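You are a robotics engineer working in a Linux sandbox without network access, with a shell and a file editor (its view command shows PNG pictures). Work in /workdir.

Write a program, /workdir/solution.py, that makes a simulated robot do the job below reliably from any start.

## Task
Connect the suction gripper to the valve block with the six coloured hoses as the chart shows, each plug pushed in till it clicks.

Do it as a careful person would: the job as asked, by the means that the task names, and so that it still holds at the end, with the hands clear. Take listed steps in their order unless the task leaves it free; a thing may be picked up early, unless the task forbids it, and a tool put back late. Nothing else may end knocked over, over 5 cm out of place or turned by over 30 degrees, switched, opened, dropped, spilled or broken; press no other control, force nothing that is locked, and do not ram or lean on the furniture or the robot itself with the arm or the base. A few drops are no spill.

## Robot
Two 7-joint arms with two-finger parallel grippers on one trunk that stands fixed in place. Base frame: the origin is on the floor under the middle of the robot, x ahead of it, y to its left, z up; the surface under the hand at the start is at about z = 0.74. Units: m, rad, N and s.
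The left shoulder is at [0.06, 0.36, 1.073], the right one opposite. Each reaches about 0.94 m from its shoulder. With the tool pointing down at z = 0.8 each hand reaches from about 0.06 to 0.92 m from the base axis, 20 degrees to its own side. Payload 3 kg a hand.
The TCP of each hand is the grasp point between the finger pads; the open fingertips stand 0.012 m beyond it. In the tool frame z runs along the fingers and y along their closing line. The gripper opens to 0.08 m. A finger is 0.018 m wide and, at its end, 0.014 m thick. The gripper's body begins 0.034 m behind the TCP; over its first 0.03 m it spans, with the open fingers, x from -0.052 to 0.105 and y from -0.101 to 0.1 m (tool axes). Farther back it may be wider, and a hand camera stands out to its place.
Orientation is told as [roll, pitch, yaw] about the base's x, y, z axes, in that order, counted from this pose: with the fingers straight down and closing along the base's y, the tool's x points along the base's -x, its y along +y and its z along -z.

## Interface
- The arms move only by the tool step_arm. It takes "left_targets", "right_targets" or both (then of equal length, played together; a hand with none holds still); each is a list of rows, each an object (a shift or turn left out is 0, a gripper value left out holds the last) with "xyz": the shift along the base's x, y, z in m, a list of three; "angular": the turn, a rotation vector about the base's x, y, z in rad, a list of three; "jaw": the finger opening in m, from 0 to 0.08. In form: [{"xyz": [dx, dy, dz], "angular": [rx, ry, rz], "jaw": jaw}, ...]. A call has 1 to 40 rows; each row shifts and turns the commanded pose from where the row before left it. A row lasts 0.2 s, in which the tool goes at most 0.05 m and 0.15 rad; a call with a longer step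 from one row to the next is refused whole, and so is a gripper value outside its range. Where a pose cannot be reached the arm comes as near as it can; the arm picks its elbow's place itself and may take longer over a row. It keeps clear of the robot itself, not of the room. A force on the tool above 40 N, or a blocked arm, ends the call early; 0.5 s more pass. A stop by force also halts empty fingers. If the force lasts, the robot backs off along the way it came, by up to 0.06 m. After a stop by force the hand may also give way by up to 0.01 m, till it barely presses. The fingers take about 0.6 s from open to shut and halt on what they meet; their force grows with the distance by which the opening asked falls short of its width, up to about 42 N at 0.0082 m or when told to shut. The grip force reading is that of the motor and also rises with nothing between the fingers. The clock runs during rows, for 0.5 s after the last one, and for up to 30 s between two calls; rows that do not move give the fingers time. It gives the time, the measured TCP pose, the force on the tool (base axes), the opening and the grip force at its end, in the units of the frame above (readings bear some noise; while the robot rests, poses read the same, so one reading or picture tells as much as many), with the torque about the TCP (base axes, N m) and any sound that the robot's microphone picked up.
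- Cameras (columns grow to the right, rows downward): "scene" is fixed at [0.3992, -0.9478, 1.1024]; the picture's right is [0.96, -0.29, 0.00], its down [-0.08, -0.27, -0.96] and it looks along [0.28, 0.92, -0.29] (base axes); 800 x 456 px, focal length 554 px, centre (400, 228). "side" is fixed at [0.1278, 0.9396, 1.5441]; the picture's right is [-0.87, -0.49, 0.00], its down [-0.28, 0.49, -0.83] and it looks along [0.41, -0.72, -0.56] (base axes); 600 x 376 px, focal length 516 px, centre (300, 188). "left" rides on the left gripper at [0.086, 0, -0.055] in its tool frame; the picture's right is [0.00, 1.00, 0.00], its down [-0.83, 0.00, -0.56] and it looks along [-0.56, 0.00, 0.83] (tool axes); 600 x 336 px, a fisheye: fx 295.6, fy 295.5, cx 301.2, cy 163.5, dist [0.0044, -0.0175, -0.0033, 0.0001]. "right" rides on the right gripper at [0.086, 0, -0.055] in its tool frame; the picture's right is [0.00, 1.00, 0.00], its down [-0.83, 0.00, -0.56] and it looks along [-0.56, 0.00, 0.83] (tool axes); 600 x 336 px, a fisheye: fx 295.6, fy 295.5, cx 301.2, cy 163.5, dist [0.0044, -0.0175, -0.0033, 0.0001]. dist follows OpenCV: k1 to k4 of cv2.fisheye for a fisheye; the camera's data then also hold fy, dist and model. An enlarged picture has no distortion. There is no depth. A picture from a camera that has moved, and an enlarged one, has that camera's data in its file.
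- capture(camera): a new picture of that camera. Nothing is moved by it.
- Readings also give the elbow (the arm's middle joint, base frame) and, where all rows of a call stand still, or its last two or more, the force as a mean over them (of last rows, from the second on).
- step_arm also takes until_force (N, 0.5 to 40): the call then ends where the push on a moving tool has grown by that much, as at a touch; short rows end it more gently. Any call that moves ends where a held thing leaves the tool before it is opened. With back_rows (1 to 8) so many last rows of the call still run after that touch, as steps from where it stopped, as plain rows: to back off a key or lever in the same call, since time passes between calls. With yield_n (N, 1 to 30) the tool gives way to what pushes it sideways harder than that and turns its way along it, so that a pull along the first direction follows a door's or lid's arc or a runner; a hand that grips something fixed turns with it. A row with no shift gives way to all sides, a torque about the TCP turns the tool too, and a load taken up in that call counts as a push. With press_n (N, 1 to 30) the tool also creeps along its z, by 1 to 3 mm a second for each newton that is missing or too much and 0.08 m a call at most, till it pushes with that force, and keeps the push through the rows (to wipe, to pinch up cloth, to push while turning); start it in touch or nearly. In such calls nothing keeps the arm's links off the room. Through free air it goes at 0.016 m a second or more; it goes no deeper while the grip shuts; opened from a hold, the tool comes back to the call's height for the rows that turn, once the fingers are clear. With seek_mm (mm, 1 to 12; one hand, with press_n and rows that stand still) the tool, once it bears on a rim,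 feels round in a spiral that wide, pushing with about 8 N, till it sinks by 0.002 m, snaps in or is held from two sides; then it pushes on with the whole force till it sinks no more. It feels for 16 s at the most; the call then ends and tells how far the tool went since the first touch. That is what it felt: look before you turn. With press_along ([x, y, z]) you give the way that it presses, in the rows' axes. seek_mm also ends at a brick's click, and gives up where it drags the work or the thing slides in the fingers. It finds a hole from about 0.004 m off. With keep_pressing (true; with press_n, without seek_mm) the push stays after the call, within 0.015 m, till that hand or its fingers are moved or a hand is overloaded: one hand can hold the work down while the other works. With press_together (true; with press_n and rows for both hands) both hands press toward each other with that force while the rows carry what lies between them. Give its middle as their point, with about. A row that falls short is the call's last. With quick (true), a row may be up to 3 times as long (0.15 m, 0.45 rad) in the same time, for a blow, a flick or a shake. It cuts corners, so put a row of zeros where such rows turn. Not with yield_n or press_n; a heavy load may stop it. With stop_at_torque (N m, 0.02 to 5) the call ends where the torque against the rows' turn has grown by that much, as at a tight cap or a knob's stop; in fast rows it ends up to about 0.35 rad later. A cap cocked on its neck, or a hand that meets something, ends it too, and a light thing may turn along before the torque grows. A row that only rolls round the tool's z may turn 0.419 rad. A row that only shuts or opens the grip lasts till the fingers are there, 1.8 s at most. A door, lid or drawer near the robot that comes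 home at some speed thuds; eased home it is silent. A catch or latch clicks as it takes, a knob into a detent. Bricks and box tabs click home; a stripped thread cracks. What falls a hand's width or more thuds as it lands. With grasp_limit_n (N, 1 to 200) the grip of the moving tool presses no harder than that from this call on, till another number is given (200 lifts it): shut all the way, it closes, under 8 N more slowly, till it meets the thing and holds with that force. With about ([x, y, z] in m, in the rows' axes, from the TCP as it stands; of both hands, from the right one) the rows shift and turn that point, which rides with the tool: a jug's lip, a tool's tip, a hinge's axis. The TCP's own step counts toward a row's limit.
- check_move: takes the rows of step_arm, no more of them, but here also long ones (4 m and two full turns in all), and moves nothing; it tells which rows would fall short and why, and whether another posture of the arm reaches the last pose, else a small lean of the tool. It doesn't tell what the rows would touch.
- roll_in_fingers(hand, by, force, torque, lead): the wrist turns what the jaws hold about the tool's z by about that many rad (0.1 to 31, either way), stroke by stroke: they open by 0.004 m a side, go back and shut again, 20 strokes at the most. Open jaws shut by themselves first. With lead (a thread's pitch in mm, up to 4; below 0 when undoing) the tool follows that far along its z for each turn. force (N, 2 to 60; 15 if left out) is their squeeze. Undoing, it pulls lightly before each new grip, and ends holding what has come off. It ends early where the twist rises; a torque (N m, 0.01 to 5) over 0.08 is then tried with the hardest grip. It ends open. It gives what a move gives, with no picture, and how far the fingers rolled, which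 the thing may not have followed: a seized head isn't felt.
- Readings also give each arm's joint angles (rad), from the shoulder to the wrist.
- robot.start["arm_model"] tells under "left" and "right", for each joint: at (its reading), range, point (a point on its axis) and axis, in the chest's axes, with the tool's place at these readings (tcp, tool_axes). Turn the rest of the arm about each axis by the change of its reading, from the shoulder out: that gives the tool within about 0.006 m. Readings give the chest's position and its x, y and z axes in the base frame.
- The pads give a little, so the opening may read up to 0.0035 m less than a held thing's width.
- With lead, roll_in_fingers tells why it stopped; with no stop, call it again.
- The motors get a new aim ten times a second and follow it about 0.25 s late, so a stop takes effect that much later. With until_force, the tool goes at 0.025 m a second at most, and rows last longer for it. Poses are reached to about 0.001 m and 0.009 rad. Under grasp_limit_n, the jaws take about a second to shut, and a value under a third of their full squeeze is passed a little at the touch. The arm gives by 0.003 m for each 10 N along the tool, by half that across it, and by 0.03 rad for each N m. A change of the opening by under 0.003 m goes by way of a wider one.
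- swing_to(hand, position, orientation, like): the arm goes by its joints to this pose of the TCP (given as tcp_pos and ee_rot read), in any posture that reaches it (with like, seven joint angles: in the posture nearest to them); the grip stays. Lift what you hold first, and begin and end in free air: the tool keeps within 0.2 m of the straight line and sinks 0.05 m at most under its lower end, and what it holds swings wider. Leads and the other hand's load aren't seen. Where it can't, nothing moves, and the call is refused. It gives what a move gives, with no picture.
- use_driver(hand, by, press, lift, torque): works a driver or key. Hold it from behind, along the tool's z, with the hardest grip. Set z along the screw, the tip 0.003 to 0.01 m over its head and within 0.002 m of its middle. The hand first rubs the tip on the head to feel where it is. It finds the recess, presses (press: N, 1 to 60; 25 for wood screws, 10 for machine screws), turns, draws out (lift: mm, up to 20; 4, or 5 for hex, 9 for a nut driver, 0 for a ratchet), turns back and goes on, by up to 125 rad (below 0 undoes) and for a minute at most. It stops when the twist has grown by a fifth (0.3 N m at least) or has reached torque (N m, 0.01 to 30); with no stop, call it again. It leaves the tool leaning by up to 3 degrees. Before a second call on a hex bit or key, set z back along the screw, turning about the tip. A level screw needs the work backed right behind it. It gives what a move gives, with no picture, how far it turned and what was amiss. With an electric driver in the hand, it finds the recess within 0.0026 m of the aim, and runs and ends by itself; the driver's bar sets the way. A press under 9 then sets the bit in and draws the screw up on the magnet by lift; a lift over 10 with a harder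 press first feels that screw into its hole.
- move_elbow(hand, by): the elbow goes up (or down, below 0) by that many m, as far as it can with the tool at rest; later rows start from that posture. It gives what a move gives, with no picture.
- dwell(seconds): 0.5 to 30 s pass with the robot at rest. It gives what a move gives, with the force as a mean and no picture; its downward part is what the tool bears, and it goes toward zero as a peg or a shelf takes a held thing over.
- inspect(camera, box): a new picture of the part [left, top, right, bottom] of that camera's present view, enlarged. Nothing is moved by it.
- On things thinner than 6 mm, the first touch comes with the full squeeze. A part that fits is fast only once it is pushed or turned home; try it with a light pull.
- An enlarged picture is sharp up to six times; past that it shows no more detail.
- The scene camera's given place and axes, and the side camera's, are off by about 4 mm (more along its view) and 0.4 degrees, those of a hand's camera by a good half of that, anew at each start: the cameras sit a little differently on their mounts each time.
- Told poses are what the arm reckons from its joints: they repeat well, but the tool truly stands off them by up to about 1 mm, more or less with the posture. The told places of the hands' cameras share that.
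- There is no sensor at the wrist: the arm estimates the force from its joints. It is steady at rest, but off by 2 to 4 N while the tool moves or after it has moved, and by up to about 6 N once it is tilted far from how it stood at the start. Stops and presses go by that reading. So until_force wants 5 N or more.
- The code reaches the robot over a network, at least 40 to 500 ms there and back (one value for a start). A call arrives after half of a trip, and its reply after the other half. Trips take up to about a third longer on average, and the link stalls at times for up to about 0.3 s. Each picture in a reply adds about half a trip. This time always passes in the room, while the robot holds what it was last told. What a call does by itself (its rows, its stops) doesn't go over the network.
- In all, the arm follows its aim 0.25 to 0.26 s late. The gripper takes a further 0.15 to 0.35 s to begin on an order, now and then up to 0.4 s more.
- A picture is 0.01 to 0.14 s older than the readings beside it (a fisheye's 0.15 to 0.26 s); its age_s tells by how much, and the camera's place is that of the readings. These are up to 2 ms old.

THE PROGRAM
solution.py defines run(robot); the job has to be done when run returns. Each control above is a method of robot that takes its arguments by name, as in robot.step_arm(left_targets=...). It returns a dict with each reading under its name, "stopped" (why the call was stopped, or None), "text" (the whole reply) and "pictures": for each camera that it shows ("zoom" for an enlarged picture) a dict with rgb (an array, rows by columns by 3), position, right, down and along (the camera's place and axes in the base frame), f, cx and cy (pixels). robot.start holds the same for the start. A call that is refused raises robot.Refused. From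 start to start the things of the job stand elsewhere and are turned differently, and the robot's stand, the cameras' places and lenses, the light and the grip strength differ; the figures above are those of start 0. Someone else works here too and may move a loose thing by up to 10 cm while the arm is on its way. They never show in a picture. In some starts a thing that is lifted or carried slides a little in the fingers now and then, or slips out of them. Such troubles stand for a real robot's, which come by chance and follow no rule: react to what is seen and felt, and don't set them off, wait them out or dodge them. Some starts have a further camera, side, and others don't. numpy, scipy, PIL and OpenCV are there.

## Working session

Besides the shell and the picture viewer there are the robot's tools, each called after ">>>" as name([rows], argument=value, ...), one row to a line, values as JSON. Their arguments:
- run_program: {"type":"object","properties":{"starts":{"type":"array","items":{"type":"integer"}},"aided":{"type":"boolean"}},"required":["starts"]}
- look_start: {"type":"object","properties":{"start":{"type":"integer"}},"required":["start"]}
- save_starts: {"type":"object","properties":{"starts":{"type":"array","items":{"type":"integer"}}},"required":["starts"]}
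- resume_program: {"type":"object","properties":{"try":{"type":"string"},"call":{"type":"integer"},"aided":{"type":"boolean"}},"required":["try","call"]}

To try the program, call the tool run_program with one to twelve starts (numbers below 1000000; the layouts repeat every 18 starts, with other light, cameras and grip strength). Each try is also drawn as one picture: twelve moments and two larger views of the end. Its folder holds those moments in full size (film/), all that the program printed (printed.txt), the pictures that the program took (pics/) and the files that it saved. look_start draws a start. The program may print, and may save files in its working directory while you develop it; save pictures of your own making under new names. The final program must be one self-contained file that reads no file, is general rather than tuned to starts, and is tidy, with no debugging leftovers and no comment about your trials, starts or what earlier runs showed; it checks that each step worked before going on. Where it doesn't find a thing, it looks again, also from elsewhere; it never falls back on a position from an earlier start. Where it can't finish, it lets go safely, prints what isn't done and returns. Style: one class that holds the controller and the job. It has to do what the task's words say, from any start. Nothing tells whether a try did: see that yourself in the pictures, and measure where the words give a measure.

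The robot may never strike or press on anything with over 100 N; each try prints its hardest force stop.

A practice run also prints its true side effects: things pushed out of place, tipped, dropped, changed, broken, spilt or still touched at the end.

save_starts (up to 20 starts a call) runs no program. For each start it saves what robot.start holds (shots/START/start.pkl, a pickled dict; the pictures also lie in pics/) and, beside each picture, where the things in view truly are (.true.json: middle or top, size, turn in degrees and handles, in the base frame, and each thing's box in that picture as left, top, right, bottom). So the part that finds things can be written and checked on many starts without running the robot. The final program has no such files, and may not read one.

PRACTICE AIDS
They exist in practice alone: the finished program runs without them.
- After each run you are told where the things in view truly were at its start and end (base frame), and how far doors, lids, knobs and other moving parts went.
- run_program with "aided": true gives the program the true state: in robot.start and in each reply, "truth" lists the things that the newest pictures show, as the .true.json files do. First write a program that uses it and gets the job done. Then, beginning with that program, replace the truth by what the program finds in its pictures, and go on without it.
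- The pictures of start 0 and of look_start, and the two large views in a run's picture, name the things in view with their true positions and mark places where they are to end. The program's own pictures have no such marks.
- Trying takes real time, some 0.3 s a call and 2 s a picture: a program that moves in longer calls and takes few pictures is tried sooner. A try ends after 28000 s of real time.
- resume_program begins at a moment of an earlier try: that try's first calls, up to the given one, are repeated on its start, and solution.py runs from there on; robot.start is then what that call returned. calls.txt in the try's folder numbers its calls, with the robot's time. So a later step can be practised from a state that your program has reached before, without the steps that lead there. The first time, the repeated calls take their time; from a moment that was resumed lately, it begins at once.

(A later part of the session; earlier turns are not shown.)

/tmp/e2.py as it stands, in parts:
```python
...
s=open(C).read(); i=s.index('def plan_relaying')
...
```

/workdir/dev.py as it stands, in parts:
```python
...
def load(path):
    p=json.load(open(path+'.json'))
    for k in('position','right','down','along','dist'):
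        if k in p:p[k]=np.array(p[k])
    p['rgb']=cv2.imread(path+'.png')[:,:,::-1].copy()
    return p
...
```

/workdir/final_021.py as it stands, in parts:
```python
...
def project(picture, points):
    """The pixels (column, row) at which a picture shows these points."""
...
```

>>> run_program(starts=[7200,7201,7202,7203,7204,7205,7206,7207,7208,7209,7210,7211])

```text
start 7200: the program ran to its end; ended at 541 s after 258 calls; force stops 0; side effects: none; picture: runs/040_start7200/film.png
truly, at the start (base frame, m): blue hose middle [0.671, -0.115, 0.743]; blue hose plug middle [0.652, 0.196, 0.747], turned -176.0 degrees; blue hose plug middle [0.692, -0.426, 0.747], turned -170.0 degrees; red hose middle [0.569, 0.025, 0.743]; red hose plug middle [0.572, 0.337, 0.747], turned 179.0 degrees; red hose plug middle [0.566, -0.286, 0.747], turned 179.0 degrees; yellow hose middle [0.693, -0.051, 0.743]; yellow hose plug middle [0.685, 0.26, 0.747], turned -179.0 degrees; yellow hose plug middle [0.72, -0.361, 0.747], turned -170.0 degrees; green hose middle [0.615, -0.156, 0.744]; green hose plug middle [0.602, 0.156, 0.747], turned -177.0 degrees; green hose plug middle [0.623, -0.467, 0.747], turned -178.0 degrees; black hose middle [0.735, -0.095, 0.743]; black hose plug middle [0.74, 0.217, 0.747], turned 179.0 degrees; black hose plug middle [0.73, -0.406, 0.747], turned 179.0 degrees; orange hose middle [0.631, 0.024, 0.743]
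truly, at the end (base frame, m): blue hose middle [0.67, 0.009, 0.753]; blue hose plug middle [0.764, 0.249, 0.776], turned 91.0 degrees; blue hose plug middle [0.764, -0.236, 0.776], turned -91.0 degrees; red hose middle [0.628, 0.025, 0.757]; red hose plug middle [0.764, 0.211, 0.776], turned 91.0 degrees; red hose plug middle [0.764, -0.16, 0.776], turned -90.0 degrees; yellow hose middle [0.668, -0.069, 0.755]; yellow hose plug middle [0.764, 0.173, 0.776], turned 91.0 degrees; yellow hose plug middle [0.764, -0.312, 0.776], turned -91.0 degrees; green hose middle [0.622, -0.035, 0.755]; green hose plug middle [0.764, 0.135, 0.776], turned 91.0 degrees; green hose plug middle [0.764, -0.198, 0.776], turned -90.0 degrees; black hose middle [0.652, -0.126, 0.754]; black hose plug middle [0.764, 0.097, 0.776], turned 91.0 degrees; black hose plug middle [0.764, -0.35, 0.776], turned -90.0 degrees; orange hose middle [0.622, -0.108, 0.756]
All six hoses are connected.

start 7201: the program ran to its end; ended at 575 s after 240 calls; force stops 0; side effects: none; picture: runs/040_start7201/film.png
truly, at the start (base frame, m): blue hose middle [0.691, -0.191, 0.744]; blue hose plug middle [0.759, 0.11, 0.747], turned 163.0 degrees; blue hose plug middle [0.677, -0.5, 0.747], turned -179.0 degrees; red hose middle [0.551, -0.177, 0.743]; red hose plug middle [0.539, 0.134, 0.747], turned -178.0 degrees; red hose plug middle [0.563, -0.489, 0.747], turned -178.0 degrees; yellow hose middle [0.738, -0.074, 0.743]; yellow hose plug middle [0.695, 0.23, 0.747], turned -179.0 degrees; yellow hose plug middle [0.744, -0.376, 0.747], turned 165.0 degrees; green hose middle [0.606, -0.209, 0.743]; green hose plug middle [0.591, 0.102, 0.747], turned -177.0 degrees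; green hose plug middle [0.621, -0.52, 0.747], turned -177.0 degrees; black hose middle [0.715, -0.224, 0.744]; black hose plug middle [0.763, 0.078, 0.747], turned 158.0 degrees; black hose plug middle [0.71, -0.534, 0.747], turned 178.0 degrees; orange hose middle [0.645, -0.034, 0.743]
truly, at the end (base frame, m): blue hose middle [0.682, -0.082, 0.761]; blue hose plug middle [0.764, 0.15, 0.776], turned 90.0 degrees; blue hose plug middle [0.764, -0.336, 0.776], turned -91.0 degrees; red hose middle [0.628, -0.073, 0.756]; red hose plug middle [0.764, 0.112, 0.775], turned 90.0 degrees; red hose plug middle [0.764, -0.26, 0.776], turned -90.0 degrees; yellow hose middle [0.668, -0.169, 0.753]; yellow hose plug middle [0.764, 0.074, 0.776], turned 91.0 degrees; yellow hose plug middle [0.764, -0.412, 0.775], turned -91.0 degrees; green hose middle [0.621, -0.13, 0.756]; green hose plug middle [0.764, 0.036, 0.776], turned 90.0 degrees; green hose plug middle [0.764, -0.298, 0.776], turned -90.0 degrees; black hose middle [0.661, -0.244, 0.756]; black hose plug middle [0.764, -0.003, 0.776], turned 92.0 degrees; black hose plug middle [0.764, -0.45, 0.776], turned -91.0 degrees; orange hose middle [0.624, -0.198, 0.754]
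All six hoses are connected.

start 7202: the program ran to its end; ended at 687 s after 301 calls; force stops 0; side effects: none; picture: runs/040_start7202/film.png
truly, at the start (base frame, m): blue hose middle [0.667, -0.11, 0.745]; blue hose plug middle [0.657, 0.202, 0.747], turned -176.0 degrees; blue hose plug middle [0.669, -0.421, 0.747], turned 180.0 degrees; red hose middle [0.567, 0.019, 0.743]; red hose plug middle [0.574, 0.331, 0.747], turned 175.0 degrees; red hose plug middle [0.563, -0.293, 0.747], turned 179.0 degrees; yellow hose middle [0.723, 0.08, 0.743]; yellow hose plug middle [0.741, 0.39, 0.747], turned 176.0 degrees; yellow hose plug middle [0.69, -0.23, 0.747], turned 176.0 degrees; green hose middle [0.601, -0.056, 0.746]; green hose plug middle [0.675, 0.243, 0.749], turned 158.0 degrees; green hose plug middle [0.582, -0.365, 0.747], turned -180.0 degrees; black hose middle [0.752, -0.117, 0.744]; black hose plug middle [0.682, 0.182, 0.747], turned -156.0 degrees; black hose plug middle [0.763, -0.426, 0.747], turned -177.0 degrees; orange hose middle [0.702, 0.081, 0.746]
truly, at the end (base frame, m): blue hose middle [0.667, 0.008, 0.761]; blue hose plug middle [0.764, 0.249, 0.775], turned 91.0 degrees; blue hose plug middle [0.764, -0.236, 0.776], turned -91.0 degrees; red hose middle [0.628, 0.024, 0.757]; red hose plug middle [0.764, 0.212, 0.776], turned 90.0 degrees; red hose plug middle [0.763, -0.16, 0.775], turned -90.0 degrees; yellow hose middle [0.671, -0.068, 0.752]; yellow hose plug middle [0.764, 0.173, 0.776], turned 91.0 degrees; yellow hose plug middle [0.763, -0.312, 0.776], turned -91.0 degrees; green hose middle [0.621, -0.033, 0.757]; green hose plug middle [0.764, 0.135, 0.776], turned -89.0 degrees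; green hose plug middle [0.764, -0.198, 0.776], turned 90.0 degrees; black hose middle [0.649, -0.123, 0.756]; black hose plug middle [0.764, 0.097, 0.776], turned 91.0 degrees; black hose plug middle [0.763, -0.35, 0.776], turned -91.0 degrees; orange hose middle [0.634, -0.136, 0.755]
All six hoses are connected.

start 7203: the program ran to its end; ended at 486 s after 232 calls; force stops 0; side effects: none; picture: runs/040_start7203/film.png
truly, at the start (base frame, m): blue hose middle [0.697, -0.139, 0.744]; blue hose plug middle [0.721, 0.162, 0.747], turned 157.0 degrees; blue hose plug middle [0.718, -0.448, 0.747], turned 178.0 degrees; red hose middle [0.542, 0.088, 0.743]; red hose plug middle [0.55, 0.399, 0.747], turned 179.0 degrees; red hose plug middle [0.525, -0.223, 0.747], turned 173.0 degrees; yellow hose middle [0.722, 0.074, 0.745]; yellow hose plug middle [0.738, 0.384, 0.747], turned -178.0 degrees; yellow hose plug middle [0.641, -0.22, 0.747], turned 150.0 degrees; green hose middle [0.566, 0.001, 0.743]; green hose plug middle [0.592, 0.311, 0.747], turned 175.0 degrees; green hose plug middle [0.538, -0.309, 0.747], turned 172.0 degrees; black hose middle [0.666, -0.07, 0.743]; black hose plug middle [0.662, 0.241, 0.747], turned 179.0 degrees; black hose plug middle [0.676, -0.382, 0.747], turned -179.0 degrees; orange hose middle [0.662, -0.01, 0.748]
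truly, at the end (base frame, m): blue hose middle [0.673, 0.004, 0.757]; blue hose plug middle [0.764, 0.249, 0.776], turned 91.0 degrees; blue hose plug middle [0.764, -0.236, 0.776], turned -91.0 degrees; red hose middle [0.628, 0.026, 0.757]; red hose plug middle [0.764, 0.212, 0.776], turned 90.0 degrees; red hose plug middle [0.764, -0.16, 0.776], turned -91.0 degrees; yellow hose middle [0.671, -0.067, 0.758]; yellow hose plug middle [0.764, 0.173, 0.776], turned 92.0 degrees; yellow hose plug middle [0.764, -0.312, 0.776], turned -91.0 degrees; green hose middle [0.621, -0.03, 0.756]; green hose plug middle [0.764, 0.136, 0.776], turned 90.0 degrees; green hose plug middle [0.764, -0.198, 0.776], turned -90.0 degrees; black hose middle [0.651, -0.12, 0.754]; black hose plug middle [0.764, 0.098, 0.776], turned 90.0 degrees; black hose plug middle [0.763, -0.35, 0.775], turned -91.0 degrees; orange hose middle [0.621, -0.116, 0.757]
All six hoses are connected.

start 7204: the program ran to its end; ended at 584 s after 263 calls; force stops 0; side effects: none; picture: runs/040_start7204/film.png
truly, at the start (base frame, m): blue hose middle [0.753, -0.151, 0.743]; blue hose plug middle [0.744, 0.161, 0.747], turned -176.0 degrees; blue hose plug middle [0.784, -0.459, 0.747], turned -165.0 degrees; red hose middle [0.568, 0.023, 0.743]; red hose plug middle [0.596, 0.333, 0.747], turned 175.0 degrees; red hose plug middle [0.523, -0.285, 0.747], turned 166.0 degrees; yellow hose middle [0.721, 0.019, 0.743]; yellow hose plug middle [0.738, 0.33, 0.747], turned 177.0 degrees; yellow hose plug middle [0.707, -0.291, 0.747], turned -176.0 degrees; green hose middle [0.605, -0.147, 0.744]; green hose plug middle [0.594, 0.162, 0.747], turned -174.0 degrees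; green hose plug middle [0.657, -0.45, 0.747], turned -157.0 degrees; black hose middle [0.707, 0.056, 0.745]; black hose plug middle [0.657, 0.363, 0.747], turned -172.0 degrees; black hose plug middle [0.741, -0.251, 0.747], turned 176.0 degrees; orange hose middle [0.612, -0.088, 0.743]
truly, at the end (base frame, m): blue hose middle [0.67, 0.0, 0.757]; blue hose plug middle [0.764, 0.249, 0.776], turned 91.0 degrees; blue hose plug middle [0.764, -0.236, 0.776], turned -91.0 degrees; red hose middle [0.628, 0.026, 0.758]; red hose plug middle [0.764, 0.212, 0.776], turned 90.0 degrees; red hose plug middle [0.764, -0.16, 0.775], turned -90.0 degrees; yellow hose middle [0.669, -0.066, 0.756]; yellow hose plug middle [0.764, 0.173, 0.776], turned 91.0 degrees; yellow hose plug middle [0.764, -0.312, 0.776], turned -91.0 degrees; green hose middle [0.622, -0.031, 0.755]; green hose plug middle [0.764, 0.136, 0.776], turned 90.0 degrees; green hose plug middle [0.764, -0.198, 0.776], turned -90.0 degrees; black hose middle [0.661, -0.117, 0.755]; black hose plug middle [0.764, 0.098, 0.776], turned 90.0 degrees; black hose plug middle [0.763, -0.35, 0.776], turned -91.0 degrees; orange hose middle [0.622, -0.108, 0.756]
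All six hoses are connected.

start 7205: the program ran to its end; ended at 445 s after 217 calls; force stops 0; side effects: none; picture: runs/040_start7205/film.png
truly, at the start (base frame, m): blue hose middle [0.657, -0.072, 0.744]; blue hose plug middle [0.594, 0.229, 0.747], turned -160.0 degrees; blue hose plug middle [0.658, -0.381, 0.747], turned 179.0 degrees; red hose middle [0.556, -0.057, 0.743]; red hose plug middle [0.557, 0.255, 0.747], turned 180.0 degrees; red hose plug middle [0.555, -0.368, 0.747], turned 180.0 degrees; yellow hose middle [0.69, 0.098, 0.743]; yellow hose plug middle [0.655, 0.406, 0.747], turned -176.0 degrees; yellow hose plug middle [0.701, -0.212, 0.747], turned -177.0 degrees; green hose middle [0.603, -0.12, 0.743]; green hose plug middle [0.591, 0.192, 0.747], turned -175.0 degrees; green hose plug middle [0.614, -0.431, 0.747], turned -178.0 degrees; black hose middle [0.719, -0.052, 0.743]; black hose plug middle [0.729, 0.26, 0.747], turned 178.0 degrees; black hose plug middle [0.709, -0.363, 0.747], turned 178.0 degrees; orange hose middle [0.664, 0.061, 0.744]
truly, at the end (base frame, m): blue hose middle [0.669, 0.007, 0.759]; blue hose plug middle [0.764, 0.249, 0.776], turned 91.0 degrees; blue hose plug middle [0.764, -0.236, 0.776], turned -91.0 degrees; red hose middle [0.628, 0.026, 0.756]; red hose plug middle [0.764, 0.212, 0.775], turned 91.0 degrees; red hose plug middle [0.764, -0.16, 0.776], turned -90.0 degrees; yellow hose middle [0.664, -0.07, 0.755]; yellow hose plug middle [0.764, 0.173, 0.776], turned 91.0 degrees; yellow hose plug middle [0.764, -0.312, 0.776], turned -91.0 degrees; green hose middle [0.622, -0.031, 0.754]; green hose plug middle [0.764, 0.136, 0.776], turned 90.0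 degrees; green hose plug middle [0.764, -0.198, 0.775], turned -90.0 degrees; black hose middle [0.652, -0.126, 0.754]; black hose plug middle [0.764, 0.097, 0.776], turned 91.0 degrees; black hose plug middle [0.764, -0.35, 0.776], turned -91.0 degrees; orange hose middle [0.643, -0.085, 0.756]
All six hoses are connected.

start 7206: the program ran to its end; ended at 607 s after 258 calls; force stops 0; side effects: none; picture: runs/040_start7206/film.png
truly, at the start (base frame, m): blue hose middle [0.67, -0.083, 0.743]; blue hose plug middle [0.662, 0.229, 0.747], turned -178.0 degrees; blue hose plug middle [0.679, -0.394, 0.747], turned -178.0 degrees; red hose middle [0.573, 0.052, 0.743]; red hose plug middle [0.593, 0.362, 0.747], turned 177.0 degrees; red hose plug middle [0.55, -0.259, 0.747], turned 176.0 degrees; yellow hose middle [0.742, 0.033, 0.744]; yellow hose plug middle [0.778, 0.342, 0.747], turned -7.0 degrees; yellow hose plug middle [0.702, -0.276, 0.747], turned -8.0 degrees; green hose middle [0.605, -0.151, 0.744]; green hose plug middle [0.556, 0.155, 0.747], turned -163.0 degrees; green hose plug middle [0.636, -0.461, 0.747], turned -175.0 degrees; black hose middle [0.733, 0.007, 0.744]; black hose plug middle [0.728, 0.315, 0.747], turned 171.0 degrees; black hose plug middle [0.722, -0.299, 0.747], turned 165.0 degrees; orange hose middle [0.614, -0.068, 0.744]
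truly, at the end (base frame, m): blue hose middle [0.668, 0.009, 0.753]; blue hose plug middle [0.764, 0.25, 0.775], turned 91.0 degrees; blue hose plug middle [0.764, -0.236, 0.775], turned -91.0 degrees; red hose middle [0.628, 0.026, 0.757]; red hose plug middle [0.764, 0.212, 0.776], turned 90.0 degrees; red hose plug middle [0.764, -0.16, 0.776], turned -90.0 degrees; yellow hose middle [0.667, -0.071, 0.755]; yellow hose plug middle [0.764, 0.173, 0.776], turned -88.0 degrees; yellow hose plug middle [0.764, -0.312, 0.776], turned 89.0 degrees; green hose middle [0.621, -0.03, 0.756]; green hose plug middle [0.764, 0.136, 0.776], turned 90.0 degrees; green hose plug middle [0.763, -0.198, 0.775], turned -90.0 degrees; black hose middle [0.652, -0.122, 0.755]; black hose plug middle [0.764, 0.097, 0.776], turned 91.0 degrees; black hose plug middle [0.763, -0.35, 0.776], turned -91.0 degrees; orange hose middle [0.626, -0.095, 0.76]
Trying again: the orange plug in the left hand did not click.
All six hoses are connected.

start 7207: the program ran to its end; ended at 523 s after 244 calls; force stops 1, the hardest at 40 N; side effects: none; picture: runs/040_start7207/film.png
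truly, at the start (base frame, m): blue hose middle [0.699, -0.066, 0.744]; blue hose plug middle [0.705, 0.245, 0.747], turned -177.0 degrees; blue hose plug middle [0.682, -0.375, 0.747], turned -175.0 degrees; red hose middle [0.598, 0.072, 0.743]; red hose plug middle [0.587, 0.384, 0.747], turned -178.0 degrees; red hose plug middle [0.609, -0.239, 0.747], turned -179.0 degrees; yellow hose middle [0.777, 0.066, 0.743]; yellow hose plug middle [0.755, 0.377, 0.747], turned -176.0 degrees; yellow hose plug middle [0.798, -0.244, 0.747], turned -176.0 degrees; green hose middle [0.686, -0.081, 0.743]; green hose plug middle [0.648, 0.227, 0.747], turned -174.0 degrees; green hose plug middle [0.721, -0.39, 0.747], turned -174.0 degrees; black hose middle [0.802, -0.05, 0.743]; black hose plug middle [0.786, 0.261, 0.747], turned -177.0 degrees; black hose plug middle [0.818, -0.361, 0.747], turned -177.0 degrees; orange hose middle [0.669, 0.076, 0.744]
truly, at the end (base frame, m): blue hose middle [0.717, 0.059, 0.758]; blue hose plug middle [0.814, 0.299, 0.776], turned 91.0 degrees; blue hose plug middle [0.814, -0.186, 0.776], turned -90.0 degrees; red hose middle [0.677, 0.076, 0.757]; red hose plug middle [0.814, 0.262, 0.776], turned 90.0 degrees; red hose plug middle [0.814, -0.11, 0.775], turned -90.0 degrees; yellow hose middle [0.717, -0.02, 0.756]; yellow hose plug middle [0.814, 0.223, 0.776], turned 90.0 degrees; yellow hose plug middle [0.814, -0.262, 0.776], turned -90.0 degrees; green hose middle [0.673, 0.007, 0.755]; green hose plug middle [0.814, 0.186, 0.776], turned 90.0 degrees; green hose plug middle [0.813, -0.148, 0.775], turned -90.0 degrees; black hose middle [0.703, -0.076, 0.752]; black hose plug middle [0.814, 0.148, 0.776], turned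 91.0 degrees; black hose plug middle [0.814, -0.3, 0.776], turned -91.0 degrees; orange hose middle [0.675, -0.044, 0.756]
All six hoses are connected.

start 7208: the program ran to its end; ended at 453 s after 207 calls; force stops 0; side effects: none; picture: runs/040_start7208/film.png
truly, at the start (base frame, m): blue hose middle [0.671, -0.086, 0.743]; blue hose plug middle [0.662, 0.225, 0.747], turned -178.0 degrees; blue hose plug middle [0.68, -0.397, 0.747], turned -178.0 degrees; red hose middle [0.557, -0.001, 0.743]; red hose plug middle [0.557, 0.311, 0.747], turned 180.0 degrees; red hose plug middle [0.557, -0.312, 0.747], turned 180.0 degrees; yellow hose middle [0.719, 0.073, 0.743]; yellow hose plug middle [0.753, 0.383, 0.747], turned 177.0 degrees; yellow hose plug middle [0.688, -0.236, 0.747], turned 177.0 degrees; green hose middle [0.602, -0.105, 0.743]; green hose plug middle [0.603, 0.206, 0.747], turned -178.0 degrees; green hose plug middle [0.596, -0.417, 0.747], turned 179.0 degrees; black hose middle [0.738, 0.044, 0.744]; black hose plug middle [0.703, 0.349, 0.747], turned 178.0 degrees; black hose plug middle [0.751, -0.262, 0.747], turned 172.0 degrees; orange hose middle [0.625, -0.026, 0.743]
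truly, at the end (base frame, m): blue hose middle [0.67, 0.009, 0.753]; blue hose plug middle [0.764, 0.25, 0.776], turned 90.0 degrees; blue hose plug middle [0.764, -0.236, 0.775], turned -91.0 degrees; red hose middle [0.628, 0.026, 0.757]; red hose plug middle [0.764, 0.212, 0.776], turned 90.0 degrees; red hose plug middle [0.764, -0.16, 0.776], turned -90.0 degrees; yellow hose middle [0.667, -0.069, 0.754]; yellow hose plug middle [0.764, 0.173, 0.776], turned 92.0 degrees; yellow hose plug middle [0.763, -0.312, 0.776], turned -91.0 degrees; green hose middle [0.621, -0.031, 0.756]; green hose plug middle [0.764, 0.136, 0.776], turned 90.0 degrees; green hose plug middle [0.764, -0.198, 0.775], turned -90.0 degrees; black hose middle [0.65, -0.125, 0.754]; black hose plug middle [0.764, 0.097, 0.776], turned 91.0 degrees; black hose plug middle [0.763, -0.35, 0.776], turned -90.0 degrees; orange hose middle [0.622, -0.107, 0.754]
All six hoses are connected.

start 7209: the program ran to its end; ended at 880 s after 353 calls; force stops 1, the hardest at 41 N; side effects: none; picture: runs/040_start7209/film.png
truly, at the start (base frame, m): blue hose middle [0.646, -0.125, 0.743]; blue hose plug middle [0.646, 0.187, 0.747], turned -180.0 degrees; blue hose plug middle [0.646, -0.436, 0.747], turned -180.0 degrees; red hose middle [0.544, -0.065, 0.743]; red hose plug middle [0.547, 0.246, 0.747], turned 179.0 degrees; red hose plug middle [0.54, -0.377, 0.747], turned 179.0 degrees; yellow hose middle [0.683, 0.095, 0.743]; yellow hose plug middle [0.673, 0.406, 0.747], turned -178.0 degrees; yellow hose plug middle [0.692, -0.216, 0.747], turned -178.0 degrees; green hose middle [0.586, -0.123, 0.743]; green hose plug middle [0.585, 0.189, 0.747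], turned -180.0 degrees; green hose plug middle [0.587, -0.434, 0.747], turned -180.0 degrees; black hose middle [0.864, -0.112, 0.743]; black hose plug middle [0.847, -0.423, 0.747], turned 177.0 degrees; orange hose middle [0.632, -0.03, 0.743]; orange hose plug middle [0.626, 0.281, 0.747], turned -179.0 degrees
truly, at the end (base frame, m): blue hose middle [0.663, 0.004, 0.756]; blue hose plug middle [0.764, 0.249, 0.776], turned 91.0 degrees; blue hose plug middle [0.764, -0.236, 0.775], turned -91.0 degrees; red hose middle [0.628, 0.026, 0.756]; red hose plug middle [0.764, 0.212, 0.775], turned 90.0 degrees; red hose plug middle [0.764, -0.16, 0.775], turned -91.0 degrees; yellow hose middle [0.667, -0.054, 0.757]; yellow hose plug middle [0.764, 0.174, 0.776], turned -90.0 degrees; yellow hose plug middle [0.764, -0.312, 0.775], turned 88.0 degrees; green hose middle [0.621, -0.032, 0.755]; green hose plug middle [0.764, 0.136, 0.775], turned 90.0 degrees; green hose plug middle [0.763, -0.198, 0.775], turned -91.0 degrees; black hose middle [0.653, -0.128, 0.753]; black hose plug middle [0.764, 0.097, 0.776], turned 92.0 degrees; black hose plug middle [0.763, -0.35, 0.776], turned -92.0 degrees; orange hose middle [0.646, -0.084, 0.757]
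Trying again: the yellow plug in the right hand did not click.
All six hoses are connected.

start 7210: the program ran to its end; ended at 438 s after 215 calls; force stops 0; side effects: none; picture: runs/040_start7210/film.png
truly, at the start (base frame, m): blue hose middle [0.752, 0.008, 0.743]; blue hose plug middle [0.758, 0.319, 0.747], turned 179.0 degrees; blue hose plug middle [0.747, -0.304, 0.747], turned 179.0 degrees; red hose middle [0.607, 0.068, 0.744]; red hose plug middle [0.645, 0.377, 0.747], turned 172.0 degrees; red hose plug middle [0.548, -0.237, 0.747], turned 166.0 degrees; yellow hose middle [0.688, 0.01, 0.743]; yellow hose plug middle [0.698, 0.322, 0.747], turned 178.0 degrees; yellow hose plug middle [0.679, -0.301, 0.747], turned 178.0 degrees; green hose middle [0.577, -0.049, 0.743]; green hose plug middle [0.588, 0.249, 0.747], turned 157.0 degrees; green hose plug middle [0.578, -0.349, 0.747], turned 163.0 degrees; black hose middle [0.708, -0.121, 0.743]; black hose plug middle [0.717, 0.19, 0.747], turned 178.0 degrees; black hose plug middle [0.699, -0.432, 0.747], turned 178.0 degrees; orange hose middle [0.643, -0.026, 0.743]
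truly, at the end (base frame, m): blue hose middle [0.668, 0.008, 0.757]; blue hose plug middle [0.764, 0.249, 0.776], turned 91.0 degrees; blue hose plug middle [0.763, -0.236, 0.776], turned -91.0 degrees; red hose middle [0.629, 0.028, 0.755]; red hose plug middle [0.764, 0.212, 0.775], turned 90.0 degrees; red hose plug middle [0.764, -0.16, 0.776], turned -90.0 degrees; yellow hose middle [0.67, -0.066, 0.757]; yellow hose plug middle [0.764, 0.173, 0.776], turned 91.0 degrees; yellow hose plug middle [0.763, -0.312, 0.775], turned -90.0 degrees; green hose middle [0.621, -0.031, 0.757]; green hose plug middle [0.764, 0.136, 0.776], turned 90.0 degrees; green hose plug middle [0.764, -0.198, 0.775], turned -90.0 degrees; black hose middle [0.651, -0.13, 0.753]; black hose plug middle [0.764, 0.097, 0.776], turned 91.0 degrees; black hose plug middle [0.763, -0.35, 0.776], turned -90.0 degrees; orange hose middle [0.621, -0.106, 0.755]
All six hoses are connected.

start 7211: the program ran to its end; ended at 549 s after 251 calls; force stops 0; side effects: none; picture: runs/040_start7211/film.png
truly, at the start (base frame, m): blue hose middle [0.638, -0.1, 0.743]; blue hose plug middle [0.652, 0.21, 0.747], turned -174.0 degrees; blue hose plug middle [0.632, -0.411, 0.747], turned -177.0 degrees; red hose middle [0.59, 0.077, 0.743]; red hose plug middle [0.617, 0.387, 0.747], turned 175.0 degrees; red hose plug middle [0.566, -0.233, 0.747], turned -180.0 degrees; yellow hose middle [0.746, 0.076, 0.744]; yellow hose plug middle [0.797, 0.383, 0.747], turned 167.0 degrees; yellow hose plug middle [0.695, -0.231, 0.747], turned 172.0 degrees; green hose middle [0.636, -0.086, 0.744]; green hose plug middle [0.614, 0.224, 0.747], turned 178.0 degrees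; green hose plug middle [0.694, -0.391, 0.747], turned -166.0 degrees; black hose middle [0.729, -0.095, 0.743]; black hose plug middle [0.71, 0.216, 0.747], turned -176.0 degrees; black hose plug middle [0.748, -0.406, 0.747], turned -176.0 degrees; orange hose middle [0.577, 0.029, 0.744]
truly, at the end (base frame, m): blue hose middle [0.663, 0.005, 0.758]; blue hose plug middle [0.764, 0.249, 0.776], turned 91.0 degrees; blue hose plug middle [0.763, -0.236, 0.776], turned -91.0 degrees; red hose middle [0.628, 0.027, 0.757]; red hose plug middle [0.764, 0.212, 0.776], turned 90.0 degrees; red hose plug middle [0.764, -0.16, 0.775], turned -90.0 degrees; yellow hose middle [0.666, -0.067, 0.757]; yellow hose plug middle [0.764, 0.174, 0.776], turned 90.0 degrees; yellow hose plug middle [0.763, -0.312, 0.776], turned -91.0 degrees; green hose middle [0.639, -0.009, 0.755]; green hose plug middle [0.764, 0.136, 0.776], turned 90.0 degrees; green hose plug middle [0.764, -0.198, 0.776], turned -90.0 degrees; black hose middle [0.652, -0.126, 0.753]; black hose plug middle [0.764, 0.098, 0.776], turned 90.0 degrees; black hose plug middle [0.764, -0.35, 0.776], turned -90.0 degrees; orange hose middle [0.622, -0.108, 0.755]
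All six hoses are connected.
```

```bash
cd /workdir && cat > v/ends.py <<'EOF'
import sys,glob,json,cv2,numpy as np
sys.path.insert(0,'/workdir')
import final_021 as S
T=[]
for d in sorted(glob.glob('/workdir/runs/%s_*'%sys.argv[1])):
    k=int(d.split('start')[-1])%18; dx,dy={1:(0,-.1),7:(.05,.05)}.get(k,(0,0)); row=[]
    for hand,y in (('left',.1545),('right',-.255)):
        f=sorted(glob.glob(d+'/pics/*_%s.png'%hand))[-1]; p=json.load(open(f[:-4]+'.json')); p={a:(np.array(b) if isinstance(b,list) else b) for a,b in p.items()}
        ys=np.linspace(y+dy+.125,y+dy-.125,400); xs=np.linspace(.80+dx,.72+dx,128)
        g=np.stack(np.broadcast_arrays(xs[:,None],ys,0.776),-1)
        row.append(cv2.remap(cv2.imread(f),S.project(p,g),None,cv2.INTER_CUBIC))
    im=np.hstack(row); cv2.putText(im,d.split('start')[-1],(2,124),0,.5,(255,0,255),2); T.append(cv2.copyMakeBorder(im,2,2,4,4,0))
T+=[T[0]*0]*(len(T)%2)
cv2.imwrite('/workdir/v/a.png',np.vstack([np.hstack(T[i:i+2]) for i in range(0,len(T),2)]))
EOF
python v/ends.py 040; for d in runs/040_*; do echo $d $(cat $d/printed.txt | tr '\n' ' '); done; head -3 runs/040_start7209/calls.txt
```

```text
runs/040_start7200 All six hoses are connected.
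runs/040_start7201 All six hoses are connected.
runs/040_start7202 All six hoses are connected.
runs/040_start7203 All six hoses are connected.
runs/040_start7204 All six hoses are connected.
runs/040_start7205 All six hoses are connected.
runs/040_start7206 Trying again: the orange plug in the left hand did not click. All six hoses are connected.
runs/040_start7207 All six hoses are connected.
runs/040_start7208 All six hoses are connected.
runs/040_start7209 Trying again: the yellow plug in the right hand did not click. All six hoses are connected.
runs/040_start7210 All six hoses are connected.
runs/040_start7211 All six hoses are connected.
1 2.3 s step_arm
2 2.5 s capture
3 2.8 s capture
```

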